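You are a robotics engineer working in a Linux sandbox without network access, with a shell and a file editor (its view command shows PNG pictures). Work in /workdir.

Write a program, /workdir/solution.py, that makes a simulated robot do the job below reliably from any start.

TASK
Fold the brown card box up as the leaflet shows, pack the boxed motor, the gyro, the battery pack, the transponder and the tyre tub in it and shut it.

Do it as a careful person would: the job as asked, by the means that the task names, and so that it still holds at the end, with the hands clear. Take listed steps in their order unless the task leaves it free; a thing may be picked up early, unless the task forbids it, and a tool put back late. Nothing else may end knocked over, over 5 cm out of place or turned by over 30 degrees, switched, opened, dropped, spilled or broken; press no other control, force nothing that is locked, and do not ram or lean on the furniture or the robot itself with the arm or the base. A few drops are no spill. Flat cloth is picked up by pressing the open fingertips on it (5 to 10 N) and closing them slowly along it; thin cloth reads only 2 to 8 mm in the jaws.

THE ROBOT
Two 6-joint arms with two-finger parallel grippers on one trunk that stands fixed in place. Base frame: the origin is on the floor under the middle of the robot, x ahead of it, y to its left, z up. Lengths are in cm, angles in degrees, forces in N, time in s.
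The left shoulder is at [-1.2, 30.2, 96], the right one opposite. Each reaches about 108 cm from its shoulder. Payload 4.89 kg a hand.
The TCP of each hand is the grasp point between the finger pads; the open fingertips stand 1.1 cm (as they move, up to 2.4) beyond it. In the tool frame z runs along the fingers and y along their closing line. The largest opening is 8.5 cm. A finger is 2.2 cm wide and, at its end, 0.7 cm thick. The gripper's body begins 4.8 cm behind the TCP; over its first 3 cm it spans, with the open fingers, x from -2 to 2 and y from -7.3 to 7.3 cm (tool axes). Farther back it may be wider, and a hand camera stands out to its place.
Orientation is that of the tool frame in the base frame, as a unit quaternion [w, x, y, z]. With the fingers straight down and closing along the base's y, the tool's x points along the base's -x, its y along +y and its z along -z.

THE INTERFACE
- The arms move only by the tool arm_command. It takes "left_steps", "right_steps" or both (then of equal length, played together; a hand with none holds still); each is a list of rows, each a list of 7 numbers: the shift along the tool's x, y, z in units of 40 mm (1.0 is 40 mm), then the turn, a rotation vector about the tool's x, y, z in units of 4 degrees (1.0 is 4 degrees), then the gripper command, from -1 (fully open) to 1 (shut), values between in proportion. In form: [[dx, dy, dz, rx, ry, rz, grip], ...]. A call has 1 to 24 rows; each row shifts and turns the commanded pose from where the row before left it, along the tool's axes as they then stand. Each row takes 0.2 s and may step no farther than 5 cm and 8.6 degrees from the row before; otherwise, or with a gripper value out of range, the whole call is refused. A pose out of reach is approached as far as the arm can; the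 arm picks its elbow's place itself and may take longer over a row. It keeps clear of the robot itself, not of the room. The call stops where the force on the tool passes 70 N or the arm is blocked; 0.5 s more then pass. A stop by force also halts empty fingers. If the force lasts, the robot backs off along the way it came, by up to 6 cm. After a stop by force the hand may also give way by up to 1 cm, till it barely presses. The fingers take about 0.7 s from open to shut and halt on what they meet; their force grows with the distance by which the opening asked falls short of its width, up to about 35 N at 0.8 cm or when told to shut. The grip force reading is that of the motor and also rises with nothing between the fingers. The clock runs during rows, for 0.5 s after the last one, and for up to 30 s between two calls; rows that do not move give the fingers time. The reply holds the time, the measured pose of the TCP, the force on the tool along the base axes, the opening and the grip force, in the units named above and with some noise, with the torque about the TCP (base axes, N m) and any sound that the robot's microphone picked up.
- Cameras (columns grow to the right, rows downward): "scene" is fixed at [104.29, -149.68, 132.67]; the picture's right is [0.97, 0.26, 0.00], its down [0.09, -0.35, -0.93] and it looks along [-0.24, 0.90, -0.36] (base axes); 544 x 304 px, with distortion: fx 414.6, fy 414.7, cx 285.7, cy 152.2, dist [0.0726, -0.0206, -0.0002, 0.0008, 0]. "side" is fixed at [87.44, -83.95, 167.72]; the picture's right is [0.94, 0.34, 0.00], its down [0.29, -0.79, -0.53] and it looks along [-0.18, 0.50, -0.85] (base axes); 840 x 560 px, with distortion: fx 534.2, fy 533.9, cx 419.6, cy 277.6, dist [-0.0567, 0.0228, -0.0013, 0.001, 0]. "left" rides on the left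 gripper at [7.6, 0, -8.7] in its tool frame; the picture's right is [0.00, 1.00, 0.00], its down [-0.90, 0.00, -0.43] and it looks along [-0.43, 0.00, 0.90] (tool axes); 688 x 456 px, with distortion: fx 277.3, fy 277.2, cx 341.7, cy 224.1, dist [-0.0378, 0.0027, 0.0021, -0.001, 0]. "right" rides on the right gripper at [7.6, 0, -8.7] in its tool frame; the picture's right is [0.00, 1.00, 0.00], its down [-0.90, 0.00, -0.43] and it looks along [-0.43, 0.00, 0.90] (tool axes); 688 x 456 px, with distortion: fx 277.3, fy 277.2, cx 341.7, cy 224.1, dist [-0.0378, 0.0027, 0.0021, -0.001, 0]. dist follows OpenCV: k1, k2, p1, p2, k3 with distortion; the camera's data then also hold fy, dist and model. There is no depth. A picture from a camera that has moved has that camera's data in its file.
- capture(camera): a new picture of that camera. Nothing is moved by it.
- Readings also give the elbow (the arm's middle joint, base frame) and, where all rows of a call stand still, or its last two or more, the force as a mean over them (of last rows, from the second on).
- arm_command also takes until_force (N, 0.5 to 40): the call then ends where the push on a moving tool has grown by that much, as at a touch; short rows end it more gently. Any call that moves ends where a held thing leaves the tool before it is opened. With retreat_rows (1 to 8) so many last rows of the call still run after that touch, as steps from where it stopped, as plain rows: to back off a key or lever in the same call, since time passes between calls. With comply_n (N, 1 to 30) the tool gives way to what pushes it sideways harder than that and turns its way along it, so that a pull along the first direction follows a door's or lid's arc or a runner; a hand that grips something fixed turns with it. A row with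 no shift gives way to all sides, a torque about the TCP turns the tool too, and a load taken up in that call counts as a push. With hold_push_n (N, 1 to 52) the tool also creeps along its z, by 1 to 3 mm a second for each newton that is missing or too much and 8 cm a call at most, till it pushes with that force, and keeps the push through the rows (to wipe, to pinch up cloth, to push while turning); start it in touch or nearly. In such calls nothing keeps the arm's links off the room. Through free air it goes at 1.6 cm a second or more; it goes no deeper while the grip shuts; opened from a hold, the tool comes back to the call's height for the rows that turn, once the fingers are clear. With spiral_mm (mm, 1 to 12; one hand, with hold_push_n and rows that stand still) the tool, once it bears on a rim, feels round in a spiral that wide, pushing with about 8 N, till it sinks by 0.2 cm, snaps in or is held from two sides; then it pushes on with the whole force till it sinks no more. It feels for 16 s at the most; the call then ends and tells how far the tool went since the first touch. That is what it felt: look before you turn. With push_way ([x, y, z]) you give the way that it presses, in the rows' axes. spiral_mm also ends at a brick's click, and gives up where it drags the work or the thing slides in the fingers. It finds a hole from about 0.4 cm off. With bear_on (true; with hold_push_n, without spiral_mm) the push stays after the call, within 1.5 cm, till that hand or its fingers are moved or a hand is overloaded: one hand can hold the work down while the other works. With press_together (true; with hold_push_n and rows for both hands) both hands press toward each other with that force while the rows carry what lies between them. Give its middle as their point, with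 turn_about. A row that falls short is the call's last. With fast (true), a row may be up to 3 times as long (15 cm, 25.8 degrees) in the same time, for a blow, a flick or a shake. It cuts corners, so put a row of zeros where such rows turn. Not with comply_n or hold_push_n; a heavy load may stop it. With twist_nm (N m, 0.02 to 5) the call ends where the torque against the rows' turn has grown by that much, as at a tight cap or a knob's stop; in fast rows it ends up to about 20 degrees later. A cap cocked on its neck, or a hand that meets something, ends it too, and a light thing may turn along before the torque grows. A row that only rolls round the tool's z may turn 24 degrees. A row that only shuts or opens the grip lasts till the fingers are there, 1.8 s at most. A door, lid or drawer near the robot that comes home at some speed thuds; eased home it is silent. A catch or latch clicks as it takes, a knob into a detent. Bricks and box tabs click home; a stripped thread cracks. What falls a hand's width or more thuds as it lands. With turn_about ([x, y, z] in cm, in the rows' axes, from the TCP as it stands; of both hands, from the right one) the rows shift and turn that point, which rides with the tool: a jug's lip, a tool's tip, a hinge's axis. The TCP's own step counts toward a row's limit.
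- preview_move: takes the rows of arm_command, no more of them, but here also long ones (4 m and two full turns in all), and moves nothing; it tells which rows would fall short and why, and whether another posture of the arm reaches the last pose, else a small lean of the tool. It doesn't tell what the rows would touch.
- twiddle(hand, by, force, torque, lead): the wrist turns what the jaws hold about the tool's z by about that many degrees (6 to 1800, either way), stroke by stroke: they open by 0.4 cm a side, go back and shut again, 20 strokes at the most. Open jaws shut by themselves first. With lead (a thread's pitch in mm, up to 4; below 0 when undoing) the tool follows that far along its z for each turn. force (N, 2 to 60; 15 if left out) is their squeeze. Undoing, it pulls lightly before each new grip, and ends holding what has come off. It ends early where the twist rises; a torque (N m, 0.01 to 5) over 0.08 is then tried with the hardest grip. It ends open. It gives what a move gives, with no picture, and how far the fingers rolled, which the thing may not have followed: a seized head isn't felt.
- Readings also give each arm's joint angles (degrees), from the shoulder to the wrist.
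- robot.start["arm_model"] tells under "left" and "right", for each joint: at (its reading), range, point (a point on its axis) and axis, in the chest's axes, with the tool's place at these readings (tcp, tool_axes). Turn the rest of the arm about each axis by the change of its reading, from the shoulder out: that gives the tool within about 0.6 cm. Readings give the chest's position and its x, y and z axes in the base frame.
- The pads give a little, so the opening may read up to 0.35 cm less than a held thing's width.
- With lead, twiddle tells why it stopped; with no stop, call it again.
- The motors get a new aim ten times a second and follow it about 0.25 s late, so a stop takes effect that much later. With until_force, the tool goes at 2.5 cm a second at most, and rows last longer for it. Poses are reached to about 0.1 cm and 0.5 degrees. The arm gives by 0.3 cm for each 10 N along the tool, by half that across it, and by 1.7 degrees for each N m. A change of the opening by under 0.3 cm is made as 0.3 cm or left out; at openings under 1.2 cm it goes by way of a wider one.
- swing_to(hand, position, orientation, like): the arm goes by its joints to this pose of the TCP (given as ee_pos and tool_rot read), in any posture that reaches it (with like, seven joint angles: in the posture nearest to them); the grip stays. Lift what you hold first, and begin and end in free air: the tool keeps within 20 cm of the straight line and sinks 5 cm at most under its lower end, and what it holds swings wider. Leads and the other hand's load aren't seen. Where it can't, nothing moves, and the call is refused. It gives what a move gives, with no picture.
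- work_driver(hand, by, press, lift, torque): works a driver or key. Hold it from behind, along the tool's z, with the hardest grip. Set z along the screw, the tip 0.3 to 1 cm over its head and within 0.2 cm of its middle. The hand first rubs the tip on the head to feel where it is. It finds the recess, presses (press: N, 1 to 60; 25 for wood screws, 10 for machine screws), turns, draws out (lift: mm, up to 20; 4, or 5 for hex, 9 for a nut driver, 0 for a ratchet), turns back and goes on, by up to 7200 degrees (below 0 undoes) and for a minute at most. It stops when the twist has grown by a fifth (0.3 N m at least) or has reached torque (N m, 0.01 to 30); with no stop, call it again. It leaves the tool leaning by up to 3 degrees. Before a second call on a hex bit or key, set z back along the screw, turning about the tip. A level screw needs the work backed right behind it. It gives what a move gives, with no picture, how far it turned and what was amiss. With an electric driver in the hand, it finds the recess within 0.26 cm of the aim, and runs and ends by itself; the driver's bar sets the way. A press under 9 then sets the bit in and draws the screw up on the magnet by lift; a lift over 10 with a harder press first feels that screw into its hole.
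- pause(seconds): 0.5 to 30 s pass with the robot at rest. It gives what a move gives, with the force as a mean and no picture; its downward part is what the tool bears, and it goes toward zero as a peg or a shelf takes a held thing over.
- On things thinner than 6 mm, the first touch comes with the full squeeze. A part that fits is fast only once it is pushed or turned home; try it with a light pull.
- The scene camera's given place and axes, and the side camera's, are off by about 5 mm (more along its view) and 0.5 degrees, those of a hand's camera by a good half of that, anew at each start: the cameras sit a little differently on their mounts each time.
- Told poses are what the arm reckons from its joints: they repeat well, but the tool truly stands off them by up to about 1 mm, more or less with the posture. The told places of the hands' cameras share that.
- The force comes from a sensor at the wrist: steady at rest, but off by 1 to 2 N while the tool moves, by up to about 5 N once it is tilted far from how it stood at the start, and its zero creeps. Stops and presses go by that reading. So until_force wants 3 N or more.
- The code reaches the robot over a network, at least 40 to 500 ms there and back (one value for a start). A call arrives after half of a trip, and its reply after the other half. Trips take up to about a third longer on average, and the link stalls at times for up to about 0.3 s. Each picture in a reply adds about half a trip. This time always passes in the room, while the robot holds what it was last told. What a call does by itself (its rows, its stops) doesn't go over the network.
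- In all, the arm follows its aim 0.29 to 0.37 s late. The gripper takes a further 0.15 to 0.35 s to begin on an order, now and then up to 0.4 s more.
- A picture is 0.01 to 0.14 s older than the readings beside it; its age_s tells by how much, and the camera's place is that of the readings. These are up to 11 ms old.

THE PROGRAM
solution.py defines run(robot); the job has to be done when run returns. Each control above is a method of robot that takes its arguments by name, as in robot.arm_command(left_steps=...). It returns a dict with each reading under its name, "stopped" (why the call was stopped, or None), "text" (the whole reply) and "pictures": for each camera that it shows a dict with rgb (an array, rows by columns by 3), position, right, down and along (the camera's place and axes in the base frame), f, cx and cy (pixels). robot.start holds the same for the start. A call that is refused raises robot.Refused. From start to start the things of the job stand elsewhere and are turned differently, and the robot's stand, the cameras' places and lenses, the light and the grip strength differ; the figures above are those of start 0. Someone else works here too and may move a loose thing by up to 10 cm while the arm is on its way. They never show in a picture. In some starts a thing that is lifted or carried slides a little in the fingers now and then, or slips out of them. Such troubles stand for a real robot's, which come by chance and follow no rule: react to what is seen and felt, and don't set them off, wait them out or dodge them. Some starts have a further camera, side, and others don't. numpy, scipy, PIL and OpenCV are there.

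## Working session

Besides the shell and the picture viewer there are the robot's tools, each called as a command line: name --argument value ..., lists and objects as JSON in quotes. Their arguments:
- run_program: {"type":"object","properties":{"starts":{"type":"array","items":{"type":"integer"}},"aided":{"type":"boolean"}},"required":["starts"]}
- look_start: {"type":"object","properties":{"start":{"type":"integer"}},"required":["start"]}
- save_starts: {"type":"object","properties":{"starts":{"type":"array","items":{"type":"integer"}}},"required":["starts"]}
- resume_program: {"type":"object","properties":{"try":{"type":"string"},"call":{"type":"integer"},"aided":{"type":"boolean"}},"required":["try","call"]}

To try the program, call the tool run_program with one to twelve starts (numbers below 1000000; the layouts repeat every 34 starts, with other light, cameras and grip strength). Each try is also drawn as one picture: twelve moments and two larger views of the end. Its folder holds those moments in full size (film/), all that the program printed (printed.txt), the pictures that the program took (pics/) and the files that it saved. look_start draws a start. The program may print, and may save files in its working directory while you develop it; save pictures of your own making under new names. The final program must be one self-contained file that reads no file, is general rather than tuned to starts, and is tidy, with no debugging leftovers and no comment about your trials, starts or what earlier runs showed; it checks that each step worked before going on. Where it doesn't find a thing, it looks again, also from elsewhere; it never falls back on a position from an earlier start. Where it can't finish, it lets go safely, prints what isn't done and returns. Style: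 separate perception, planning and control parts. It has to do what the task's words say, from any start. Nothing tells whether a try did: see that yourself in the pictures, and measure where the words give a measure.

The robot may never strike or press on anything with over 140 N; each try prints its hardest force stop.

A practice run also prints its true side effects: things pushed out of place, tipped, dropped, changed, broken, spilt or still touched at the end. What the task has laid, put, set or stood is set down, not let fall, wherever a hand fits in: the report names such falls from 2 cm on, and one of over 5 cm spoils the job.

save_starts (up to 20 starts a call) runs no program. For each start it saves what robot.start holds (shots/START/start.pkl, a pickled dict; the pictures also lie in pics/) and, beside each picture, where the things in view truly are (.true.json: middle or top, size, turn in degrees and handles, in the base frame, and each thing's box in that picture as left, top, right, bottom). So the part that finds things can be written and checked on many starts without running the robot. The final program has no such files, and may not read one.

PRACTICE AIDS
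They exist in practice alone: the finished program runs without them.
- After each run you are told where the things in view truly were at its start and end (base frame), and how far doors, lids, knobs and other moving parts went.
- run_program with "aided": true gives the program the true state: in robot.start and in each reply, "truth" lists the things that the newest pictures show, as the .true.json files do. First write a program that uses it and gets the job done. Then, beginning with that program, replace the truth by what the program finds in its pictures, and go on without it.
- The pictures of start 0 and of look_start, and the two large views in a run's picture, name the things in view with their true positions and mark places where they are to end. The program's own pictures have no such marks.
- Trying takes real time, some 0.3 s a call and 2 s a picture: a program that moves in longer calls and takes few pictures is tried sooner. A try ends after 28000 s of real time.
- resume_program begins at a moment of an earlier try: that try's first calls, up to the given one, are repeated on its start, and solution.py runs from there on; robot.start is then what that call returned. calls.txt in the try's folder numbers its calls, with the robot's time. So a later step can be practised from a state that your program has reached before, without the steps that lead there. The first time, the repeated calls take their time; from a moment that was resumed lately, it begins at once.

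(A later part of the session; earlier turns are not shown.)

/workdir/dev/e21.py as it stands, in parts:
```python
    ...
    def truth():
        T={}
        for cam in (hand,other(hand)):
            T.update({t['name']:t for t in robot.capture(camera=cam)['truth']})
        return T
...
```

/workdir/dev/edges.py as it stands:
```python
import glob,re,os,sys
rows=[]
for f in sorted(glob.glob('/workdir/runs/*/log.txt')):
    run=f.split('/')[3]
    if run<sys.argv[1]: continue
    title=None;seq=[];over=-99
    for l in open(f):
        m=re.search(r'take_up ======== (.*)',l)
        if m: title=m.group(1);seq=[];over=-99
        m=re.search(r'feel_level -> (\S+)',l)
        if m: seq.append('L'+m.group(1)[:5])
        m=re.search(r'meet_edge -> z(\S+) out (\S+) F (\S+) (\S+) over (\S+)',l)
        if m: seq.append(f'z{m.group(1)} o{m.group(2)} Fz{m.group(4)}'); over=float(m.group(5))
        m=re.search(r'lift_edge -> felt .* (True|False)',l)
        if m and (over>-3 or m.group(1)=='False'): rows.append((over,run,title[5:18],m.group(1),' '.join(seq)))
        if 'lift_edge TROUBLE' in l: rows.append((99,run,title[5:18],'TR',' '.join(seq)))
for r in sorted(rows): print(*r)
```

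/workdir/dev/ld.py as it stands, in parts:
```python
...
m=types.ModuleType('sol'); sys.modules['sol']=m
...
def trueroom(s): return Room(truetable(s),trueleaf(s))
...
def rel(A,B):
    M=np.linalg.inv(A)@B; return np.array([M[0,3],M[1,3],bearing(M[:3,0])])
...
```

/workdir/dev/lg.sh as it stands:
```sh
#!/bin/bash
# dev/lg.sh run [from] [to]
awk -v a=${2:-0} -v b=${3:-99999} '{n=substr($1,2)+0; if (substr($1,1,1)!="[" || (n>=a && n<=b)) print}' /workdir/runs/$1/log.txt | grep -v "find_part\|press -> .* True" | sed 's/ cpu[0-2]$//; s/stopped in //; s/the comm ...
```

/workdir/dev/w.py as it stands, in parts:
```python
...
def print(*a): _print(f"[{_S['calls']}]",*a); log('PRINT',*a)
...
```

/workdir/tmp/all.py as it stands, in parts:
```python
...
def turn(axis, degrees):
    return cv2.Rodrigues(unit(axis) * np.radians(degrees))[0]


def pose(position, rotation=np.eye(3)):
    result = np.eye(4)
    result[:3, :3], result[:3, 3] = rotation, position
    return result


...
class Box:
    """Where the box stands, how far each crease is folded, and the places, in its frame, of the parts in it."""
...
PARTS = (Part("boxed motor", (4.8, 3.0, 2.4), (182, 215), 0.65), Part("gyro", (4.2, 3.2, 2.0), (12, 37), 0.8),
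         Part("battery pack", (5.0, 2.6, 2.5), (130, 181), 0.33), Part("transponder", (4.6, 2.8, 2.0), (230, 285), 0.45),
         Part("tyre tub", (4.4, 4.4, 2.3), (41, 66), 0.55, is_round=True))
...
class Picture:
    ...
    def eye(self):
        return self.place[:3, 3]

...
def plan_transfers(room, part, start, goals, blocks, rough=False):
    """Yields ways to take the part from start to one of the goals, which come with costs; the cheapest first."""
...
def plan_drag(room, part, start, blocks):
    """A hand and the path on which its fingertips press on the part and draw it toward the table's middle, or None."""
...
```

View /workdir/tmp/m.png

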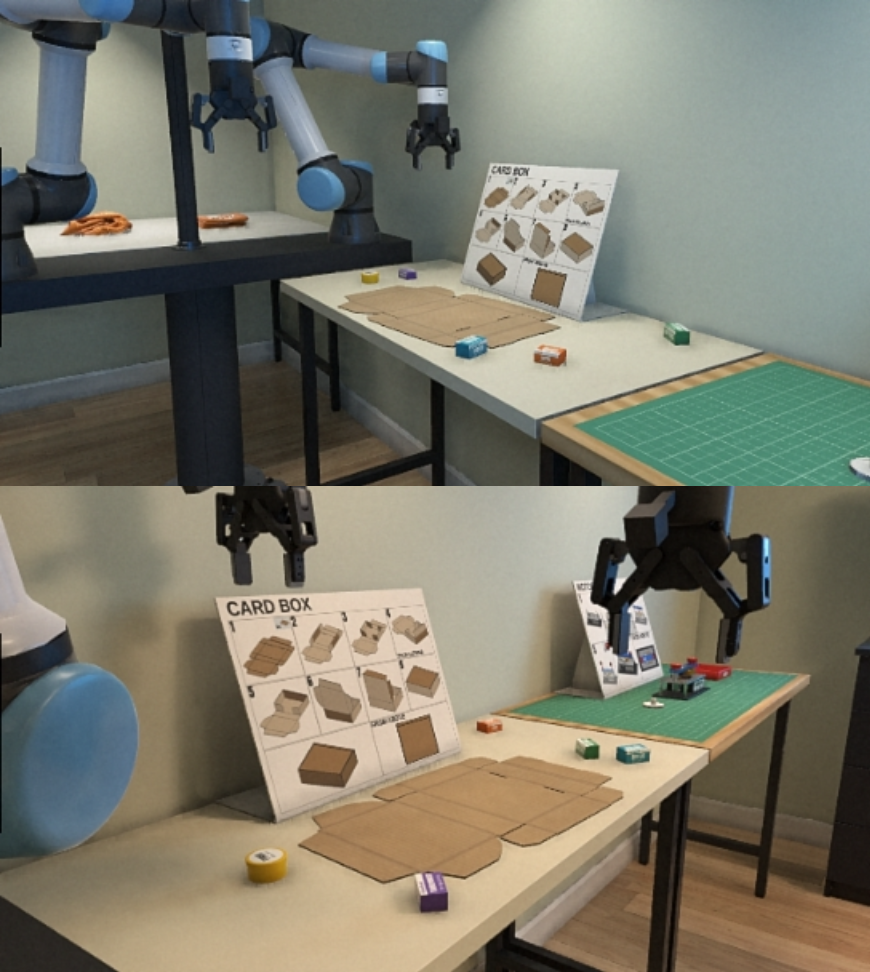

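run_program --starts '[220,221,225,226]' --aided true

```text
start 220: the program ran to its end; ended at 1559 s after 538 calls; force stops 0; side effects: none; picture: runs/087_start220/film.png
truly, at the start (base frame, cm): brown card box middle [82.7, -24.1, 74.1], turned 36.0 degrees; boxed motor middle [99.9, -53.2, 75.2], turned 111.0 degrees; brown card box inside top [82.6, -24.0, 74.3], turned 36.0 degrees; gyro middle [104.4, -31.2, 75.0], turned 28.0 degrees; battery pack middle [96.3, -45.4, 75.2], turned -73.0 degrees; transponder middle [47.9, 0.0, 75.0], turned -21.0 degrees; tyre tub middle [63.1, 6.5, 75.1], turned 158.0 degrees; brown card box lid flap middle [65.9, -1.2, 74.1], turned to 0.0 degrees (shut 90.0, open 0.0); brown card box lid middle [71.2, -8.4, 74.1], turned to 0.0 degrees (shut 90.0, open 0.0); brown card box left lid wing middle [62.1, -14.8, 74.1], turned to 0.0 degrees (shut 90.0, open 0.0); brown card box left front ear middle [78.8, -39.4, 74.1], turned to -0.0 degrees (shut 90.0, open 0.0); brown card box left side middle [72.9, -31.3, 74.1], turned to 0.0 degrees (shut 90.0, open 0.0); brown card box right lid wing middle [80.0, -1.6, 74.1], turned to 0.0 degrees (shut 90.0, open 0.0); brown card box left back ear middle [67.0, -23.3, 74.1], turned to 0.0 degrees (shut 90.0, open 0.0); brown card box back wall middle [76.8, -16.1, 74.1], turned to -0.0 degrees (shut 90.0, open 0.0)
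truly, at the end (base frame, cm): brown card box middle [75.9, -24.8, 74.1], turned 34.0 degrees; boxed motor middle [76.0, -27.5, 75.5], turned 124.0 degrees; brown card box inside top [75.8, -24.7, 74.3], turned 34.0 degrees; gyro middle [80.4, -24.3, 75.3], turned -55.0 degrees; battery pack middle [77.2, -19.6, 75.5], turned -55.0 degrees; transponder middle [72.7, -22.4, 75.3], turned -56.0 degrees; tyre tub middle [70.7, -27.9, 75.4], turned 143.0 degrees; brown card box lid middle [75.5, -24.2, 79.0], turned to 94.8 degrees (shut 90.0, open 0.0); brown card box wall top middle [79.9, -30.7, 79.3], turned to 87.5 degrees (shut 90.0, open 0.0); brown card box right lid wing middle [83.1, -19.3, 77.0], turned to 95.9 degrees (shut 90.0, open 0.0); brown card box right side middle [83.8, -19.4, 76.7], turned to 90.4 degrees (shut 90.0, open 0.0); brown card box right front ear middle [85.4, -26.9, 76.7], turned to 89.6 degrees (shut 90.0, open 0.0); brown card box right back ear middle [77.5, -15.1, 76.7], turned to 89.5 degrees (shut 90.0, open 0.0); brown card box inner wall middle [79.7, -30.4, 76.8], turned to 92.7 degrees (shut 90.0, open 0.0); brown card box lid flap middle [79.5, -30.0, 76.5], turned to 83.8 degrees (shut 90.0, open 0.0); brown card box front wall middle [80.1, -30.9, 76.7], turned to 89.5 degrees (shut 90.0, open 0.0)
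truly, parts that move: brown card box lid flap turns from 90 (shut) to 0 (open) degrees: 0 at the start, 0 to 94.5 on the way, 83.8 at the end; brown card box lid turns from 90 (shut) to 0 (open) degrees: 0 at the start, -0.6 to 94.8 on the way, 94.8 at the end; brown card box left lid wing turns from 90 (shut) to 0 (open) degrees: 0 at the start, 0 to 164.5 on the way, 95.1 at the end; brown card box left front ear turns from 90 (shut) to 0 (open) degrees: -0 at the start, -39.5 to 164 on the way, 89.6 at the end; brown card box left side turns from 90 (shut) to 0 (open) degrees: 0 at the start, 0 to 147.3 on the way, 90.2 at the end; brown card box right lid wing turns from 90 (shut) to 0 (open) degrees: 0 at the start, 0 to 167 on the way, 95.9 at the end; brown card box left back ear turns from 90 (shut) to 0 (open) degrees: 0 at the start, -39.5 to 163.8 on the way, 89.5 at the end; brown card box back wall turns from 90 (shut) to 0 (open) degrees: -0 at the start, -0.2 to 90.6 on the way, 87.7 at the end
[131] Mishap: the card has not stayed as it should on trying to fold the right side up.
[465] Mishap: the fingers did not close on the tyre tub.
[538] The box is folded, packed and shut.

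start 221: the program ran to its end; ended at 1385 s after 524 calls; force stops 0; side effects: none; picture: runs/087_start221/film.png
truly, at the start (base frame, cm): brown card box middle [75.2, -32.9, 74.1], turned 33.0 degrees; boxed motor middle [99.2, -54.2, 75.2], turned 11.0 degrees; brown card box inside top [75.1, -32.8, 74.3], turned 33.0 degrees; gyro middle [93.6, -51.1, 75.0], turned -140.0 degrees; battery pack middle [102.3, -41.0, 75.2], turned 4.0 degrees; transponder middle [49.2, -0.2, 75.0], turned 107.0 degrees; tyre tub middle [45.7, -11.0, 75.1], turned 73.0 degrees; brown card box lid flap middle [59.8, -9.0, 74.1], turned to 0.0 degrees (shut 90.0, open 0.0); brown card box left back ear middle [59.6, -31.2, 74.1], turned to 0.0 degrees (shut 90.0, open 0.0); brown card box left side middle [64.9, -39.6, 74.1], turned to 0.0 degrees (shut 90.0, open 0.0); brown card box right lid wing middle [73.9, -10.3, 74.1], turned to 0.0 degrees (shut 90.0, open 0.0); brown card box left lid wing middle [55.2, -22.4, 74.1], turned to 0.0 degrees (shut 90.0, open 0.0); card box leaflet middle [89.8, -9.1, 88.5], turned -45.0 degrees; brown card box lid middle [64.7, -16.6, 74.1], turned to 0.0 degrees (shut 90.0, open 0.0); brown card box left front ear middle [70.4, -48.0, 74.1], turned to -0.0 degrees (shut 90.0, open 0.0); brown card box back wall middle [69.8, -24.5, 74.1], turned to -0.0 degrees (shut 90.0, open 0.0)
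truly, at the end (base frame, cm): brown card box middle [68.1, -26.9, 74.1], turned 42.0 degrees; boxed motor middle [68.6, -29.5, 75.5], turned -49.0 degrees; brown card box inside top [68.0, -26.8, 74.3], turned 42.0 degrees; gyro middle [68.3, -21.2, 75.3], turned 131.0 degrees; battery pack middle [72.3, -25.6, 75.5], turned -49.0 degrees; transponder middle [64.3, -24.5, 75.3], turned 131.0 degrees; tyre tub middle [63.4, -30.3, 75.4], turned 66.0 degrees; brown card box lid middle [67.6, -26.4, 79.0], turned to 94.6 degrees (shut 90.0, open 0.0); brown card box wall top middle [72.8, -32.2, 79.3], turned to 88.2 degrees (shut 90.0, open 0.0); brown card box right lid wing middle [74.5, -20.6, 77.0], turned to 95.4 degrees (shut 90.0, open 0.0); brown card box right side middle [75.3, -20.5, 76.7], turned to 89.6 degrees (shut 90.0, open 0.0); brown card box right front ear middle [77.8, -27.8, 76.7], turned to 89.6 degrees (shut 90.0, open 0.0); brown card box inner wall middle [72.6, -32.0, 76.8], turned to 92.3 degrees (shut 90.0, open 0.0); brown card box lid flap middle [72.3, -31.7, 76.6], turned to 83.6 degrees (shut 90.0, open 0.0); brown card box front wall middle [73.0, -32.5, 76.7], turned to 89.5 degrees (shut 90.0, open 0.0); brown card box right back ear middle [68.4, -17.1, 76.7], turned to 89.5 degrees (shut 90.0, open 0.0)
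truly, parts that move: brown card box lid flap turns from 90 (shut) to 0 (open) degrees: 0 at the start, 0 to 94.6 on the way, 83.6 at the end; brown card box left back ear turns from 90 (shut) to 0 (open) degrees: 0 at the start, -42.1 to 164.4 on the way, 89.5 at the end; brown card box left side turns from 90 (shut) to 0 (open) degrees: 0 at the start, -0.1 to 147.8 on the way, 89.6 at the end; brown card box right lid wing turns from 90 (shut) to 0 (open) degrees: 0 at the start, 0 to 166.9 on the way, 95.4 at the end; brown card box left lid wing turns from 90 (shut) to 0 (open) degrees: 0 at the start, 0 to 166 on the way, 95.2 at the end; brown card box lid turns from 90 (shut) to 0 (open) degrees: 0 at the start, -0.6 to 94.6 on the way, 94.6 at the end; brown card box left front ear turns from 90 (shut) to 0 (open) degrees: -0 at the start, -42.1 to 166.3 on the way, 89.6 at the end; brown card box back wall turns from 90 (shut) to 0 (open) degrees: -0 at the start, -0.2 to 90.6 on the way, 87.7 at the end
[395] Mishap: the fingers met something beside the gyro.
[443] Mishap: the boxed motor does not lie as it seemed to.
[524] The box is folded, packed and shut.

start 225: the program ran to its end; ended at 1377 s after 523 calls; force stops 0; side effects: none; picture: runs/087_start225/film.png
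truly, at the start (base frame, cm): brown card box middle [78.7, -31.0, 74.1], turned 39.0 degrees; boxed motor middle [109.5, -53.1, 75.2], turned -94.0 degrees; brown card box inside top [78.6, -30.8, 74.3], turned 39.0 degrees; gyro middle [101.1, -43.5, 75.0], turned -53.0 degrees; battery pack middle [97.0, -57.8, 75.2], turned 138.0 degrees; transponder middle [49.8, -7.0, 75.0], turned -167.0 degrees; tyre tub middle [65.8, 8.7, 75.1], turned -111.0 degrees; brown card box lid flap middle [60.8, -8.9, 74.1], turned to 0.0 degrees (shut 90.0, open 0.0); brown card box lid middle [66.4, -15.9, 74.1], turned to 0.0 degrees (shut 90.0, open 0.0); brown card box right lid wing middle [74.9, -8.6, 74.1], turned to 0.0 degrees (shut 90.0, open 0.0); brown card box left back ear middle [63.0, -31.0, 74.1], turned to 0.0 degrees (shut 90.0, open 0.0); brown card box left side middle [69.2, -38.7, 74.1], turned to 0.0 degrees (shut 90.0, open 0.0); brown card box left lid wing middle [57.6, -22.7, 74.1], turned to 0.0 degrees (shut 90.0, open 0.0); card box leaflet middle [89.8, -9.1, 88.5], turned -45.0 degrees; brown card box left front ear middle [75.6, -46.4, 74.1], turned to -0.0 degrees (shut 90.0, open 0.0); brown card box back wall middle [72.4, -23.2, 74.1], turned to -0.0 degrees (shut 90.0, open 0.0)
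truly, at the end (base frame, cm): brown card box middle [70.9, -29.7, 74.1], turned 44.0 degrees; boxed motor middle [71.8, -32.3, 75.5], turned -46.0 degrees; brown card box inside top [70.8, -29.6, 74.3], turned 44.0 degrees; gyro middle [71.7, -24.2, 75.3], turned -47.0 degrees; battery pack middle [75.7, -28.4, 75.5], turned 133.0 degrees; transponder middle [67.6, -27.6, 75.3], turned 133.0 degrees; tyre tub middle [66.2, -33.4, 75.4], turned -107.0 degrees; brown card box lid middle [70.4, -29.2, 79.0], turned to 94.5 degrees (shut 90.0, open 0.0); brown card box right lid wing middle [77.1, -23.2, 77.0], turned to 96.0 degrees (shut 90.0, open 0.0); brown card box wall top middle [75.8, -34.8, 79.3], turned to 88.9 degrees (shut 90.0, open 0.0); brown card box right side middle [77.9, -23.0, 76.7], turned to 89.9 degrees (shut 90.0, open 0.0); brown card box right back ear middle [70.9, -19.9, 76.7], turned to 89.5 degrees (shut 90.0, open 0.0); brown card box back wall middle [65.7, -24.3, 76.7], turned to 87.7 degrees (shut 90.0, open 0.0); brown card box right front ear middle [80.6, -30.2, 76.7], turned to 89.6 degrees (shut 90.0, open 0.0); brown card box lid flap middle [75.2, -34.3, 76.6], turned to 83.9 degrees (shut 90.0, open 0.0); brown card box inner wall middle [75.5, -34.6, 76.8], turned to 91.5 degrees (shut 90.0, open 0.0)
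truly, parts that move: brown card box lid flap turns from 90 (shut) to 0 (open) degrees: 0 at the start, 0 to 93.6 on the way, 83.9 at the end; brown card box lid turns from 90 (shut) to 0 (open) degrees: 0 at the start, -0.5 to 94.5 on the way, 94.5 at the end; brown card box right lid wing turns from 90 (shut) to 0 (open) degrees: 0 at the start, 0 to 167.4 on the way, 96 at the end; brown card box left back ear turns from 90 (shut) to 0 (open) degrees: 0 at the start, -46 to 164.1 on the way, 89.5 at the end; brown card box left side turns from 90 (shut) to 0 (open) degrees: 0 at the start, -0.1 to 149 on the way, 89.8 at the end; brown card box left lid wing turns from 90 (shut) to 0 (open) degrees: 0 at the start, 0 to 167.9 on the way, 96.1 at the end; brown card box left front ear turns from 90 (shut) to 0 (open) degrees: -0 at the start, -46 to 166.5 on the way, 89.6 at the end; brown card box back wall turns from 90 (shut) to 0 (open) degrees: -0 at the start, -0.2 to 90.6 on the way, 87.7 at the end
[389] Mishap: the part slipped out of the fingers.
[523] The box is folded, packed and shut.

start 226: the program ran to its end; ended at 1569 s after 519 calls; force stops 0; side effects: none; picture: runs/087_start226/film.png
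truly, at the start (base frame, cm): brown card box middle [73.9, -28.6, 74.1], turned 45.0 degrees; boxed motor middle [109.0, -40.3, 75.2], turned -117.0 degrees; brown card box inside top [73.8, -28.4, 74.3], turned 45.0 degrees; gyro middle [92.8, -47.9, 75.0], turned -28.0 degrees; battery pack middle [98.4, -43.9, 75.2], turned -67.0 degrees; transponder middle [44.8, 0.9, 75.0], turned 13.0 degrees; tyre tub middle [68.0, 5.6, 75.1], turned -26.0 degrees; brown card box lid flap middle [53.8, -8.5, 74.1], turned to 0.0 degrees (shut 90.0, open 0.0); brown card box right lid wing middle [67.8, -6.8, 74.1], turned to 0.0 degrees (shut 90.0, open 0.0); brown card box lid middle [60.2, -14.9, 74.1], turned to 0.0 degrees (shut 90.0, open 0.0); brown card box left side middle [65.3, -37.2, 74.1], turned to 0.0 degrees (shut 90.0, open 0.0); brown card box left back ear middle [58.3, -30.2, 74.1], turned to 0.0 degrees (shut 90.0, open 0.0); brown card box left front ear middle [72.4, -44.3, 74.1], turned to -0.0 degrees (shut 90.0, open 0.0); brown card box left lid wing middle [52.1, -22.5, 74.1], turned to 0.0 degrees (shut 90.0, open 0.0); brown card box right back ear middle [75.5, -12.9, 74.1], turned to 0.0 degrees (shut 90.0, open 0.0); brown card box back wall middle [66.9, -21.5, 74.1], turned to -0.0 degrees (shut 90.0, open 0.0)
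truly, at the end (base frame, cm): brown card box middle [70.4, -28.4, 74.1], turned 44.0 degrees; boxed motor middle [67.5, -26.9, 75.5], turned 134.0 degrees; brown card box inside top [70.2, -28.3, 74.3], turned 44.0 degrees; gyro middle [71.4, -23.5, 75.3], turned -47.0 degrees; battery pack middle [75.2, -27.5, 75.5], turned -47.0 degrees; transponder middle [71.4, -31.1, 75.3], turned -47.0 degrees; tyre tub middle [66.0, -32.3, 75.4], turned -64.0 degrees; brown card box lid middle [69.9, -27.9, 79.0], turned to 94.2 degrees (shut 90.0, open 0.0); brown card box wall top middle [75.3, -33.5, 79.3], turned to 88.9 degrees (shut 90.0, open 0.0); brown card box right lid wing middle [76.6, -21.9, 77.1], turned to 96.2 degrees (shut 90.0, open 0.0); brown card box right side middle [77.4, -21.7, 76.7], turned to 89.6 degrees (shut 90.0, open 0.0); brown card box right front ear middle [80.1, -28.9, 76.7], turned to 89.6 degrees (shut 90.0, open 0.0); brown card box lid flap middle [74.7, -32.9, 76.7], turned to 84.6 degrees (shut 90.0, open 0.0); brown card box inner wall middle [75.0, -33.3, 76.8], turned to 91.1 degrees (shut 90.0, open 0.0); brown card box front wall middle [75.5, -33.8, 76.7], turned to 89.5 degrees (shut 90.0, open 0.0); brown card box right back ear middle [70.4, -18.6, 76.7], turned to 89.5 degrees (shut 90.0, open 0.0)
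truly, parts that move: brown card box lid flap turns from 90 (shut) to 0 (open) degrees: 0 at the start, 0 to 103.7 on the way, 84.6 at the end; brown card box right lid wing turns from 90 (shut) to 0 (open) degrees: 0 at the start, 0 to 168.1 on the way, 96.2 at the end; brown card box lid turns from 90 (shut) to 0 (open) degrees: 0 at the start, -0.5 to 94.2 on the way, 94.2 at the end; brown card box left side turns from 90 (shut) to 0 (open) degrees: 0 at the start, -0.1 to 148.8 on the way, 89.7 at the end; brown card box left back ear turns from 90 (shut) to 0 (open) degrees: 0 at the start, -44.9 to 163.5 on the way, 89.5 at the end; brown card box left front ear turns from 90 (shut) to 0 (open) degrees: -0 at the start, -45 to 165.2 on the way, 89.6 at the end; brown card box left lid wing turns from 90 (shut) to 0 (open) degrees: 0 at the start, 0 to 166.1 on the way, 95.2 at the end; brown card box right back ear turns from 90 (shut) to 0 (open) degrees: 0 at the start, -31.5 to 165.5 on the way, 89.5 at the end
[376] Mishap: the card has not stayed as it should on trying to fold the flap up.
[519] The box is folded, packed and shut.
```

```bash
cd /workdir/dev; python edges.py 087; W=190 ./lg.sh 087_start220 95 165 | sed -e "s/truth {.*right side/truth {..right side/"; echo; W=190 ./lg.sh 087_start221 380 450 | cut -c1-190; echo;  W=150 ./lg.sh 087_start226 340 415 | sed -e "s/truth {.*lid flap/truth {..flap/"
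```

```text
-21.1 087_start221 the right sid False L0.038 z1.51 o-0.09 Fz1.5
-19.6 087_start226 the right sid False L-0.02 z1.48 o-0.26 Fz0.1
-15.6 087_start226 the flap up False L0.043 z1.54 o-0.10 Fz3.6
-1.7 087_start226 the left wing False L0.015 z1.52 o-0.09 Fz1.2
-1.5 087_start221 the left wing False L0.070 z1.54 o-0.10 Fz1.5
-1.3 087_start220 the left wing False L0.023 z1.47 o-0.43 Fz4.1
-0.8 087_start225 the left wing True L-0.10 z1.36 o0.75 Fz3.0 L0.020 z1.54 o-0.11 Fz3.2
-0.3 087_start226 the left side True LNone z1.20 o-0.05 Fz1.1 L0.280 z1.49 o-0.26 Fz1.2
1.0 087_start221 the left side True LNone z1.21 o-0.25 Fz-1.3 L0.265 z1.27 o-0.32 Fz-1.0
1.0 087_start225 the left side True LNone z1.19 o-0.21 Fz-0.7 L0.317 z1.26 o-0.21 Fz-0.4
3.7 087_start220 the left side True z1.20 o-0.31 Fz-0.7
[95 266s] fold_state -> {left: 80, left front ear: -29, left back ear: -29} n1 truth {left side: 83, left back ear: -27, left front ear: -27}
[95 266s] fold_state -> {left: 80, left front ear: -29, left back ear: -29} n1 truth {left side: 83, left back ear: -27, left front ear: -27}
[95 266s] check_fold -> boxerr [ 0.04 -0.19] -0.6
[95 266s] take_up ======== fold the right side up
[97 272s] check_place -> left boxerr [ 0.04 -0.19] -0.6
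[106 298s] check_place -> right boxerr [ 0.04 -0.19] -0.6
[108 302s] take_up -> right rolled True hold [-4.14  4.99  2.8 ] lean 45
[111 307s] feel_level -> 0.0434
[115 315s] meet_edge -> z1.54 out -0.10 F 8.7 1.2 over -24.1
[117 321s] lift_edge -> felt [-0.05  0.  ] True
[128 364s] fold_state -> {right: 98, right front ear: -29, right back ear: -29} n1 truth {..right side: 82, left back ear: -27, right back ear: -18, left front ear: -27, right f
[128 364s] fold_state -> {right: 98, right front ear: -29, right back ear: -29} n1 truth {..right side: 82, left back ear: -27, right back ear: -18, left front ear: -27, right f
[131 374s] fold_state -> {right: 98, right front ear: -29, right back ear: -29} n2 truth {..right side: 82, right back ear: -18, right front ear: -18, left side: 83}
[131 374s] fold_state -> {right: 98, right front ear: -29, right back ear: -29} n2 truth {..right side: 82, right back ear: -18, right front ear: -18, left side: 83}
[131 374s] check_fold TROUBLE the card has not stayed as it should on trying to fold the right side up
[131 374s] PRINT Mishap: the card has not stayed as it should on trying to fold the right side up.
[135 384s] survey -> boxerr [ 0.13 -0.1 ] -0.6 at (50.5,11.1,80) boxed motor err [-0.23 -0.04] 1; gyro err [ 0.11 -0.11] -1; battery pack err [0.39 0.11] 1; transponder err [0.18 0.  ] 1; ty
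[135 384s] take_up ======== fold the right side up
[138 398s] check_place -> left boxerr [ 0.13 -0.1 ] -0.6
[145 414s] check_place -> right boxerr [ 0.07 -0.18] -0.6
[147 419s] take_up -> right rolled True hold [-4.14  4.99  2.8 ] lean 45
[157 460s] fold_state -> {right: 88, right front ear: -29, right back ear: -29} n1 truth {..right side: 89, left back ear: -27, right back ear: -30, left front ear: -27, right f
[157 460s] fold_state -> {right: 88, right front ear: -29, right back ear: -29} n1 truth {..right side: 89, left back ear: -27, right back ear: -30, left front ear: -27, right f
[157 460s] check_fold -> boxerr [ 0.08 -0.19] -0.6
[157 460s] take_up ======== turn the left front ear in
[161 473s] check_place -> left boxerr [ 0.08 -0.19] -0.6

[387 1017s] fold_state -> {flap: 54} n1 truth {right lid wing: 96, right back ear: 93, lid flap: 55, left back ear: 92, right side: 90, left lid wing: 96, wall top: 82}
[387 1017s] fold_state -> {flap: 50} n1 truth {right lid wing: 96, right back ear: 93, lid flap: 55, left back ear: 92, right side: 90, left lid wing: 96, wall top: 82}
[387 1017s] check_fold -> boxerr [ 0.08 -0.08] 0.7
[387 1017s] plan_place -> 2 steps (47.4,14.1,86) cpu8
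[390 1036s] carry_out ======== gyro right lean 0 h8.5 (82.0,15.3,84) > (44.2,18.4,-4) {}
[393 1043s] STOP row 12 (right hand): the force on the tool changed by as much as was asked; {right: ([-0.,  1.,  0.])}
[394 1044s] grip -> right 5.8 got 5.8
[395 1046s] carry_out TROUBLE the fingers met something beside the gyro
[395 1046s] PRINT Mishap: the fingers met something beside the gyro.
[401 1058s] survey -> boxerr [ 0.05 -0.8 ] 0.7 at (46.7,14.2,86) boxed motor err [0.07 0.11] -1; battery pack err [-0.09  0.25] -3; transponder err [ 0.01 -0.12] 4; tyre tub err [ 0.02 -0.28
[402 1065s] carry_out ======== gyro right lean 0 h8.5 (82.2,14.9,77) > (43.5,18.5,-4) {}
[406 1074s] grip -> right 0.0 got 3.15
[410 1088s] STOP row 9 (right hand): the force on the tool changed by as much as was asked; {right: ([0., 1., 0.])}
[411 1090s] grip -> right 4.2 got 4.12
[413 1092s] check_place -> right boxerr [ 0.05 -0.8 ] 0.7
[414 1092s] carry_out -> gyro err [ 0.03 -0.13] -0
[415 1097s] carry_out ======== battery pack right lean 15 h8.5 (81.8,28.4,52) > (49.3,18.1,-4) {}
[419 1106s] grip -> right 0.0 got 2.6
[422 1118s] STOP row 9 (right hand): the force on the tool changed by as much as was asked; {right: ([-0.,  1.,  0.])}
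[423 1120s] grip -> right 3.6 got 3.59
[425 1122s] check_place -> right boxerr [ 0.05 -0.8 ] 0.7
[426 1122s] carry_out -> battery pack err [ 0.   -0.07] -0
[428 1130s] carry_out ======== transponder left lean 0 h8.5 (8.9,27.0,143) > (43.2,13.2,176) {}
[432 1139s] grip -> left 0.0 got 2.69
[436 1153s] STOP row 11 (left hand): the force on the tool changed by as much as was asked; {left: ([-0.,  0.,  1.])}
[437 1155s] grip -> left 3.7 got 3.63
[439 1158s] check_place -> left boxerr [ 0.05 -0.8 ] 0.7
[440 1158s] carry_out -> transponder err [0.01 0.07] -0
[442 1168s] carry_out ======== boxed motor right lean 15 h8.5 (88.8,16.9,57) > (49.0,12.8,-4) {}
[443 1168s] carry_out TROUBLE the boxed motor does not lie as it seemed to
[443 1168s] PRINT Mishap: the boxed motor does not lie as it seemed to.

[342 1016s] fold_state -> {right wing: 96} n1 truth {right back ear: 94, right lid wing: 97, right side: 90, left back ear: 93, wall top: 84, right fr
[342 1016s] fold_state -> {right wing: 98} n1 truth {right back ear: 94, right lid wing: 97, right side: 90, left back ear: 93, wall top: 84, right fr
[342 1016s] check_fold -> boxerr [-0.12  0.05] -0.3
[342 1016s] take_up ======== fold the flap up
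[345 1026s] check_place -> right boxerr [-0.12  0.05] -0.3
[351 1040s] check_place -> left boxerr [-0.05 -0.02] -0.3
[353 1044s] take_up -> left rolled False hold [-4.   14.71  2.95] lean 32
[356 1050s] feel_level -> 0.0434
[360 1058s] meet_edge -> z1.54 out -0.10 F 11.0 3.6 over -15.6
[362 1064s] lift_edge -> felt [-0.    0.08] False
[372 1103s] fold_state -> {flap: 46} n1 truth {..flap: 43, right side: 90, left lid wing:
[372 1103s] fold_state -> {flap: 40} n1 truth {..flap: 43, right side: 90, left lid wing:
[376 1114s] fold_state -> {flap: 40} n2 truth {..flap: 43, right back ear: 94, right lid wing: 
[376 1114s] fold_state -> {flap: 40} n2 truth {..flap: 43, right back ear: 94, right lid wing: 
[376 1114s] check_fold TROUBLE the card has not stayed as it should on trying to fold the flap up
[376 1114s] PRINT Mishap: the card has not stayed as it should on trying to fold the flap up.
[381 1131s] survey -> boxerr [-0.22 -0.  ] 0.2 at (49.4,15.2,89) boxed motor err [-0.27  0.27] -3; gyro err [-0.04  0.2 ] -0; battery pack err [0.18 0
[381 1131s] take_up ======== fold the flap up
[385 1150s] check_place -> right boxerr [-0.22 -0.  ] 0.2
[392 1170s] check_place -> left boxerr [-0.22 -0.  ] 0.2
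[394 1175s] take_up -> left rolled False hold [-4.   14.71  2.95] lean 32
[403 1207s] fold_state -> {flap: 58} n1 truth {..flap: 59, left back ear: 93, right side: 90, left lid wing:
[403 1207s] fold_state -> {flap: 52} n1 truth {..flap: 59, left back ear: 93, right side: 90, left lid wing:
[403 1207s] check_fold -> boxerr [-0.06  0.31] 0.5
[403 1207s] plan_place -> 2 steps (49.7,15.1,88) cpu9
[405 1227s] carry_out ======== gyro right lean 0 h8.5 (79.7,17.0,17) > (46.4,19.2,-2) {}
[409 1237s] grip -> right 0.0 got 3.16
[412 1250s] STOP row 10 (right hand): the force on the tool changed by as much as was asked; {right: ([0., 1., 1.])}
[413 1253s] grip -> right 4.2 got 4.12
[415 1255s] check_place -> right boxerr [-0.06  0.31] 0.5
```

```bash
cd /workdir/runs/087_start221; sed -n 388,396p calls.txt | cut -c1-260; grep -n "^\[39[0-5] " log.txt | cut -c1-220; python - <<'P'
import json
for l in open('truth.jsonl'):
    n,t=json.loads(l)
    if 380<n<450:
        print(n,[(x['name'],x['centre'],x['yaw']) for x in t if x['name'] in('gyro','boxed motor')])
P
grep -n -i "force\|stop" ../086_start221/calls.txt | head -20 | cut -c1-200;  grep -n -i "stop" ../086_start220/calls.txt | head | cut -c1-200
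```

```text
388 1028.5 s arm_command
389 1034.0 s arm_command
390 1036.3 s arm_command
391 1036.4 s capture
392 1038.0 s arm_command
393 1042.7 s arm_command
394 1044.2 s arm_command
395 1046.1 s arm_command
396 1047.6 s arm_command
160:[390 1036s] carry_out ======== gyro right lean 0 h8.5 (82.0,15.3,84) > (44.2,18.4,-4) {}
161:[391 1036s] find_part -> right gyro err [ 0.29 -0.21] -5 cpu0
162:[393 1043s] STOP stopped in row 12 (right hand): the force on the tool changed by as much as was asked; the commanded pose now lies on the row's line, as far along as  {'right': array([-0.,  1.,  0.])}
163:[394 1044s] grip -> right 5.8 got 5.8 cpu0
164:[395 1046s] carry_out TROUBLE the fingers met something beside the gyro
165:[395 1046s] PRINT Mishap: the fingers met something beside the gyro.
387 [('boxed motor', [99.2, -54.2, 75.2], 11.0), ('gyro', [93.6, -51.1, 75.0], -140.0)]
391 [('boxed motor', [99.2, -54.2, 75.2], 11.0), ('gyro', [93.6, -51.1, 75.0], -140.0)]
399 [('boxed motor', [99.3, -54.2, 75.2], 11.0), ('gyro', [93.6, -51.1, 75.0], -140.0)]
401 [('boxed motor', [99.3, -54.2, 75.2], 11.0), ('gyro', [93.6, -51.1, 75.0], -140.0)]
403 [('boxed motor', [99.3, -54.2, 75.2], 11.0), ('gyro', [93.6, -51.1, 75.0], -140.0)]
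413 [('boxed motor', [95.9, -60.4, 75.2], 8.0), ('gyro', [68.4, -21.3, 75.3], 131.0)]
414 [('boxed motor', [95.9, -60.4, 75.2], 8.0), ('gyro', [68.4, -21.3, 75.3], 131.0)]
416 [('boxed motor', [95.9, -60.4, 75.2], 8.0), ('gyro', [68.4, -21.3, 75.3], 131.0)]
425 [('boxed motor', [95.9, -60.4, 75.2], 8.0), ('gyro', [68.4, -21.3, 75.3], 131.0)]
426 [('boxed motor', [95.9, -60.4, 75.2], 8.0), ('gyro', [68.4, -21.3, 75.3], 131.0)]
429 [('boxed motor', [95.9, -60.4, 75.2], 8.0), ('gyro', [68.4, -21.3, 75.3], 131.0)]
439 [('boxed motor', [95.9, -60.4, 75.2], 8.0), ('gyro', [68.4, -21.3, 75.3], 131.0)]
440 [('boxed motor', [95.9, -60.4, 75.2], 8.0), ('gyro', [68.4, -21.3, 75.3], 131.0)]
443 [('boxed motor', [95.9, -60.4, 75.2], 8.0), ('gyro', [68.4, -21.3, 75.3], 131.0)]
447 [('boxed motor', [95.9, -60.4, 75.2], 8.0), ('gyro', [68.4, -21.3, 75.3], 131.0)]
449 [('boxed motor', [95.9, -60.4, 75.2], 8.0), ('gyro', [68.4, -21.3, 75.3], 131.0)]
```

```bash
cd /workdir/dev; python - <<'P'
import pickle
d=pickle.load(open('/workdir/shots/4/start.pkl','rb'))
for h in ('left','right'):
    print(h); m=d['arm_model'][h]
    for k,v in m.items():
        if isinstance(v,list) and isinstance(v[0],dict):
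            for j in v: print('  ',j)
        else: print('  ',k,v)
print({k:v for k,v in d.items() if k not in('arm_model','pictures','text')})
P
grep -l swing_to ../runs/*/solution.py | head; grep -l swing_to *.py
```

```text
left
   at [-37.86, -25.6, 0.0, 127.1, 101.49, 90.02, -37.89]
   range [[-170.0, 170.0], [-95.0, 112.0], [0.0, 0.0], [2.0, 164.0], [-66.0, 273.0], [-170.0, 170.0], [-175.0, 175.0]]
   point [[6.0, 42.0, 0.0], [14.47, 31.1, 0.0], [14.47, 31.1, 0.0], [-8.07, 30.18, 38.33], [22.26, 53.75, 30.51], [30.05, 43.72, 30.51], [37.94, 49.86, 20.51]]
   axis [[0.0, 0.0, -1.0], [-0.6137, 0.7895, 0.0], [0.0, 0.0, 0.0], [-0.6137, 0.7895, 0.0], [0.6137, -0.7895, 0.0], [0.7895, 0.6137, -0.0003], [0.0004, 0.0, 1.0]]
   slides [False, False, False, False, False, False, False]
   tcp [37.94, 49.86, 6.3]
   tool_axes [[-1.0, 0.0005, 0.0004], [0.0005, 1.0, 0.0], [-0.0004, 0.0, -1.0]]
right
   at [25.49, 17.42, 0.0, 78.81, 96.3, 89.94, 25.53]
   range [[-170.0, 170.0], [-95.0, 112.0], [0.0, 0.0], [2.0, 164.0], [-66.0, 273.0], [-170.0, 170.0], [-175.0, 175.0]]
   point [[6.0, -42.0, 0.0], [0.06, -29.54, 0.0], [0.06, -29.54, 0.0], [17.18, -35.89, 40.55], [52.36, -19.12, 36.3], [46.89, -7.66, 36.3], [55.93, -3.34, 26.31]]
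   axis [[0.0, 0.0, 1.0], [-0.4303, 0.9027, 0.0], [0.0, 0.0, 0.0], [-0.4303, 0.9027, 0.0], [0.4303, -0.9027, 0.0], [-0.9027, -0.4303, -0.0013], [0.0007, 0.0014, -1.0]]
   slides [False, False, False, False, False, False, False]
   tcp [55.94, -3.32, 12.1]
   tool_axes [[-1.0, 0.0007, -0.0007], [0.0007, 1.0, 0.0014], [0.0007, 0.0014, -1.0]]
{'stopped': None, 'clock': 0.0, 'left_ee_pos': [37.96, 49.86, 102.3], 'left_tool_rot': [0.0, 0.0, 1.0, 0.0], 'left_force': [0.0, 0.0, 0.0], 'left_torque': [0.0, 0.0, 0.0], 'left_width': 8.52, 'left_grasp_force': 0.0, 'left_joint angles': [-37.9, -25.6, 0.0, 127.1, 101.5, 90.0, -37.9], 'left_elbow': [-8.1, 30.21, 134.3], 'right_ee_pos': [55.93, -3.34, 108.12], 'right_tool_rot': [0.0, 0.0, 1.0, 0.001], 'right_force': [0.0, 0.0, 0.0], 'right_torque': [0.0, 0.0, 0.0], 'right_width': 8.52, 'right_grasp_force': 0.1, 'right_joint angles': [25.5, 17.4, 0.0, 78.8, 96.3, 89.9, 25.5], 'right_elbow': [17.2, -35.9, 136.59], 'chest position': [-0.01, 0.0, 96.0], 'chest axes': [[1.0, -0.0002, 0.0], [0.0002, 1.0, 0.0], [0.0, 0.0, 1.0]]}
../runs/003_start0/solution.py
../runs/004_start0/solution.py
../runs/005_start0/solution.py
../runs/006_start0/solution.py
../runs/007_start0/solution.py
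../runs/008_start0/solution.py
../runs/009_start0/solution.py
../runs/010_start0/solution.py
../runs/011_start0/solution.py
../runs/012_start0/solution.py
xlib.py
```

```bash
cd /workdir/dev; python - <<'P'
exec(open('/workdir/dev/ld.py').read())
for s in (4,28,11,26):
    t=truth(s); print(s,{k:(v['centre'][:2],v['yaw']) for k,v in t.items() if k in [p.name for p in PARTS]+['brown card box','card box leaflet']})
P
ls ../shots/4/pics
```

```text
4 {'brown card box': ([75.1, 33.1], 99.0), 'boxed motor': ([94.5, 22.4], 107.0), 'gyro': ([104.6, 30.8], -155.0), 'battery pack': ([108.6, 56.4], -29.0), 'transponder': ([36.6, 42.4], 0.0), 'tyre tub': ([35.2, 32.6], -156.0), 'card box leaflet': ([70.0, 57.0], 0.0)}
28 {'brown card box': ([76.0, 32.9], 85.0), 'boxed motor': ([104.8, 23.6], 146.0), 'gyro': ([107.4, 55.2], -15.0), 'battery pack': ([102.9, 31.3], 45.0), 'transponder': ([45.1, 21.5], 47.0), 'tyre tub': ([39.0, 39.7], 80.0), 'card box leaflet': ([70.0, 57.1], 0.0)}
11 {'brown card box': ([72.3, 32.9], 104.0), 'boxed motor': ([102.1, 21.6], 38.0), 'gyro': ([102.4, 51.8], 118.0), 'battery pack': ([100.2, 41.8], -46.0), 'transponder': ([34.1, 39.9], -54.0), 'tyre tub': ([34.9, 23.9], 136.0), 'card box leaflet': ([70.0, 57.0], 0.0)}
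26 {'brown card box': ([73.4, 38.1], 99.0), 'boxed motor': ([103.8, 25.7], -127.0), 'gyro': ([101.4, 54.7], 35.0), 'battery pack': ([98.6, 62.8], -40.0), 'transponder': ([32.6, 55.5], 93.0), 'tyre tub': ([35.3, 36.9], 73.0), 'card box leaflet': ([70.0, 62.0], 0.0)}
000_left.json
000_left.png
000_left.true.json
000_right.json
000_right.png
000_right.true.json
000_scene.json
000_scene.png
000_scene.true.json
000_side.json
000_side.png
000_side.true.json
```

```bash
cd /workdir; ls -d runs/*_start4 runs/*_start28 2>/dev/null; cat dev/fake.py | head -120; cat dev/rs.sh; cat dev/both.sh
```

```text
runs/039_start28
runs/039_start4
runs/044_start4
runs/046_start4
runs/047_start4
runs/048_start4
runs/049_start4
runs/050_start4
runs/051_start4
runs/052_start4
runs/053_start4
runs/054_start4
runs/055_start4
runs/056_start4
runs/057_start4
runs/058_start4
runs/059_start4
import sys,pickle,time,os; os.environ.setdefault('OMP_NUM_THREADS','1'); os.environ.setdefault('OPENBLAS_NUM_THREADS','1')
exec(open('/workdir/dev/ld.py').read())
class Fake:
    class Refused(Exception): pass
    def __init__(s,start):
        s.start=pickle.load(open(f'/workdir/shots/{start}/start.pkl','rb')); s.t=0; s.calls=0; s.pics=0; s.room=trueroom(start); t=truth(start)
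        s.T={h:pose(s.start[h+'_ee_pos'],Rotation.from_quat(np.roll(s.start[h+'_tool_rot'],-1)).as_matrix()) for h in HANDS}
        s.w={h:8.5 for h in HANDS}; P=lambda n:pose([*t[n]['centre'][:2],74],turn(Z,t[n]['yaw']))
        s.box=P('brown card box'); s.parts={p:P(p.name) for p in PARTS}; s.held={}; s.extra={h:np.zeros(3) for h in HANDS}; s.thick=0; s.sliding=None; s.log=[]
    def tip(s,h): return carry(s.T[h],tip_length(s.w[h])*Z)
    def rep(s,stopped=None):
        r=dict(stopped=stopped,text='',clock=s.t)
        for h,T in s.T.items():
            q=joints_for(h,[T],slack=1.5)[0]; assert not np.isnan(q).any(),(h,T)
            r.update({h+'_ee_pos':T[:3,3].copy(),h+'_tool_rot':np.roll(Rotation.from_matrix(T[:3,:3]).as_quat(),1),h+'_width':s.held[h][2] if h in s.held else s.w[h],
              h+'_force':[0,0,0],h+'_joint angles':[*q[:2],0,*q[2:]],h+'_grasp_force':0})
        return r
    def arm_command(s,left_steps=None,right_steps=None,until_force=None,**kw):
        s.calls+=1
        for h,rows in(('left',left_steps),('right',right_steps)):
            if not rows: continue
            assert len(rows)<=24
            for r in rows:
                r=np.array(r); assert np.linalg.norm(r[:3])*4<=5 and np.linalg.norm(r[3:6])*4<=8.6,r
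                if until_force==4 and r is not None and s.held.get(h,[0])[0] and (s.T[h]@s.held[h][1])[2,3]<74.2: break
                s.T[h]=s.T[h]@pose(r[:3]*4,Rotation.from_rotvec(np.radians(r[3:6]*4)).as_matrix()); s.w[h]=(1-r[6])*4.25
                if h in s.held and s.w[h]>.5:
                    p,M,_=s.held.pop(h)
                    if p: Q=s.T[h]@M; s.parts[p]=pose([*Q[:2,3],74],turn(Z,bearing(Q[:3,0])))
                elif h not in s.held and s.w[h]<.1:
                    for p,Q in s.parts.items():
                        if np.linalg.norm(s.tip(h)-Q[:3,3]-Z)<2.2: s.held[h]=(p,np.linalg.inv(s.T[h])@Q,3.)
                    b=carry(np.linalg.inv(s.box),s.tip(h))
                    if np.linalg.norm(b[:2]-(0,-7.3))<.9 and b[2]<3.2: s.held[h]=(None,None,.93)
            n=len(rows)
        s.t+=.2*n+.8
        return s.rep("force" if until_force and until_force<6 else None)
    def capture(s,camera): s.pics+=1; return dict(text='',pictures={camera:None})
def fake_run(start,mode=""):
    f=Fake(start); saved=dict(m.__dict__); J=m.Job; H=m.Hands; keep=(J.slide,J.carry_out,J.take_up,H.lift_edge,m.Arms.press); log=f.log
    class Pic:
        def __init__(s,c,*a): s.camera=c
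    m.Picture=Pic; m.find_room=lambda p:f.room; m.find_leaflet=lambda *a:f.room.leaflet
    m.find_box=lambda p,r,last=None:(last.at(f.box) if last else Box(f.box)) if p else None; m.track_box=lambda p,r,b:b.at(f.box); m.has_moved=lambda *a:False; m.calibrate=lambda p,r,b,mo:(log.append(f'cal{len(p)}') or b,True)
    m.find_part=lambda p,r,b,part,*a:f.parts[part] if p else None; m.fold_state=lambda p,r,b,n,o:{k:b.folds[k] for k in o[0]}
    m.usual_warmths=lambda *a:{}; H.lift_edge=lambda s,h,c,place,*a:(place,True); m.Arms.press=lambda *a,**k:True
    def slide(s,sl):
        a,b=sl.path[1].place,sl.path[-2].place; M=b@np.linalg.inv(a); old=f.box
        new=M@f.box if s.box.is_locked else pose(f.box[:3,3]+.74*(b-a)[:3,3],turn(Z,.38*bearing(M[:3,0]))@f.box[:3,:3])
        def fb(p,r,last=None): f.box=new; return last.at(new) if p else None
        m.find_box=fb; keep[0](s,sl); r=rel(f.room.table,new); log.append(f'S{sl.hand[0]}{r[0]:.0f},{r[1]:.0f},{wrapped(r[2]-90):.0f}')
    def move_part(s,t):
        into_box=t.goal[2,3]>74.1
        r=rel(f.room.table,t.goal); lean=np.degrees(np.arccos(-t.grasp.place[2,2]))
        log.append(f"{t.part.name[:3]}{t.hand[0].upper()}{lean:.0f}h{t.height:.0f}"+('@%.0f,%.0f,%.0f'%tuple(rel(f.box,t.goal)*(1,1,1/90)) if into_box else f'>{r[0]:.0f},{r[1]:.0f}')); keep[1](s,t)
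    dr=H.drag
    def drag(s,h,path,force,step):
        dr(s,h,path,force,step)
        if force==DRAG_FORCE:
            p=min(f.parts,key=lambda p:np.linalg.norm(f.parts[p][:3,3]-path[0].place[:3,3])); f.parts[p]=shifted(f.parts[p],.7*(path[-1].place-path[0].place)[:3,3])
            log.append(f"D{p.name[:3]}{h[0]}{np.degrees(np.arccos(-path[0].place[2,2])):.0f}>%.0f,%.0f"%tuple(rel(f.room.table,f.parts[p])[:2]))
    H.drag=drag
    def take_up(s,st):
        t=keep[2](s,st); log.append(t.hand[0]+'%.0f'%(np.degrees(np.arccos(min(1,-t.hold.place[2,2])))/10)); return t
    J.slide,J.carry_out,J.take_up=slide,move_part,take_up
    m.print=lambda t:log.append('['+t[:90]+']') if 'folded, p' not in t else log.append('OK')
    t=time.time(); pn,ini,si=J.pack_next,J.__init__,J.settle_in; fn=f'/workdir/tmp/pk{start}.pkl'
    if mode=='save':
        def pack_next(s):
            pickle.dump((f.T,f.w,f.box,{p.name:q for p,q in f.parts.items()},s.box.folds),open(fn,'wb')); raise SystemExit
        J.pack_next=pack_next
    if mode=='load':
        f.T,f.w,f.box,parts,folds=pickle.load(open(fn,'rb')); f.parts={p:parts[p.name] for p in PARTS}; f.start.update(f.rep())
        def init(s,r): ini(s,r); s.box=Box(f.box,folds); s.loose=dict(f.parts); s.steps=list(m.CLOSING)
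        J.__init__=init; J.settle_in=lambda s:None
    try: m.run(f)
    except SystemExit: pass
    finally:
        J.pack_next,J.__init__,J.settle_in=pn,ini,si; log[:]=[x for i,x in enumerate(log) if x not in log[max(0,i-2):i] or len(x)<4]
        H.drag=dr; J.slide,J.carry_out,J.take_up,H.lift_edge,m.Arms.press=keep; m.__dict__.update(saved)
        print(start,' '.join(log),f'| sim {f.t:.0f} calls {f.calls} pics {f.pics} cpu {time.time()-t:.0f}',flush=True)
if __name__=='__main__':
    for a in eval(sys.argv[1]): fake_run(a,*sys.argv[2:])
#!/bin/bash
cd /workdir/dev; python res.py "$@" && ./mk.sh dev/w.py dev/_res.py $EXTRA
#!/bin/bash
# dev/both.sh "[layouts]" [save|load]
cd /workdir; python dev/fake.py "list($1)[::2]" $2 > tmp/f0.txt 2>&1 & python dev/fake.py "list($1)[1::2]" $2 > tmp/f1.txt 2>&1; wait
cat tmp/f0.txt tmp/f1.txt | sort -n | sed 's/Mishap: //g; s/cal4 //g' | cut -c1-${W:-220}
```

```bash
cd /workdir/dev; ls ../tmp/pk{4,28,11,26}.pkl; cat > sw.py <<'P'
exec(open('/workdir/dev/ld.py').read())
def state(s):
    T,w,b,parts,folds=pickle.load(open(f'/workdir/tmp/pk{s}.pkl','rb'))
    return trueroom(s),Box(b,folds),{p:parts[p.name] for p in PARTS}
if __name__=='__main__':
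  for s in (4,28):
    room,box,parts=state(s)
    print(s,rel(np.eye(4),box.place),{p.name:rel(np.eye(4),q) for p,q in parts.items()})
    part=max(parts,key=lambda p:parts[p][1,3]+parts[p][0,3]); st=parts[part]
    blocks=box.blocks()
    for y in (58,56,54,52):
        row=[]
        for x in (96,98,100,102,104,106,108):
            q=pose((x,y,74),st[:3,:3]); goals=[(0,pose((95,32,74),turn(Z,a))) for a in range(0,360,45)]
            t=next(m.plan_transfers(room,part,q,goals,blocks,rough=True),None)
            row.append('T' if t else 'D' if m.plan_drag(room,part,q,blocks) else '.')
        print(y,row)
P
python both.sh 2>/dev/null; python fake.py "[28]" save; time python sw.py
```

```text
../tmp/pk11.pkl
../tmp/pk4.pkl
28 cal4 traR0h5>9,29 tyrR0h5>7,21 Sl43,15,14 Sl39,14,23 Sr38,14,25 cal4 r3 l4 r0 Sr40,10,16 Sl40,9,15 l0 r0 l0 l3 l4 r3 r4 r4 Sl42,14,20 | sim 810 calls 259 pics 55 cpu 48
4 [ 58.3   27.11 113.93] {'boxed motor': array([ 94.5,  22.4, 107. ]), 'gyro': array([ 104.6,   30.8, -155. ]), 'battery pack': array([108.6,  56.4, -29. ]), 'transponder': array([36.6, 42.4,  0. ]), 'tyre tub': array([  27.,   46., -156.])}
58 ['D', 'D', '.', '.', '.', '.', '.']
56 ['D', 'D', 'D', 'D', '.', '.', '.']
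54 ['D', 'D', 'D', 'D', 'D', '.', '.']
52 ['D', 'T', 'T', 'T', 'D', 'D', '.']
28 [ 62.    28.5  109.97] {'boxed motor': array([104.8,  23.6, 146. ]), 'gyro': array([107.4,  55.2, -15. ]), 'battery pack': array([102.9,  31.3,  45. ]), 'transponder': array([29., 44., 47.]), 'tyre tub': array([27., 36., 80.])}
58 ['D', 'D', '.', '.', '.', '.', '.']
56 ['D', 'D', 'D', 'D', '.', '.', '.']
54 ['D', 'T', 'T', 'D', 'D', '.', '.']
52 ['D', 'T', 'T', 'T', 'T', 'D', '.']ls: cannot access '../tmp/pk28.pkl': No such file or directory
ls: cannot access '../tmp/pk26.pkl': No such file or directory

real	2m34.620s
user	2m33.461s
sys	0m0.971s
```

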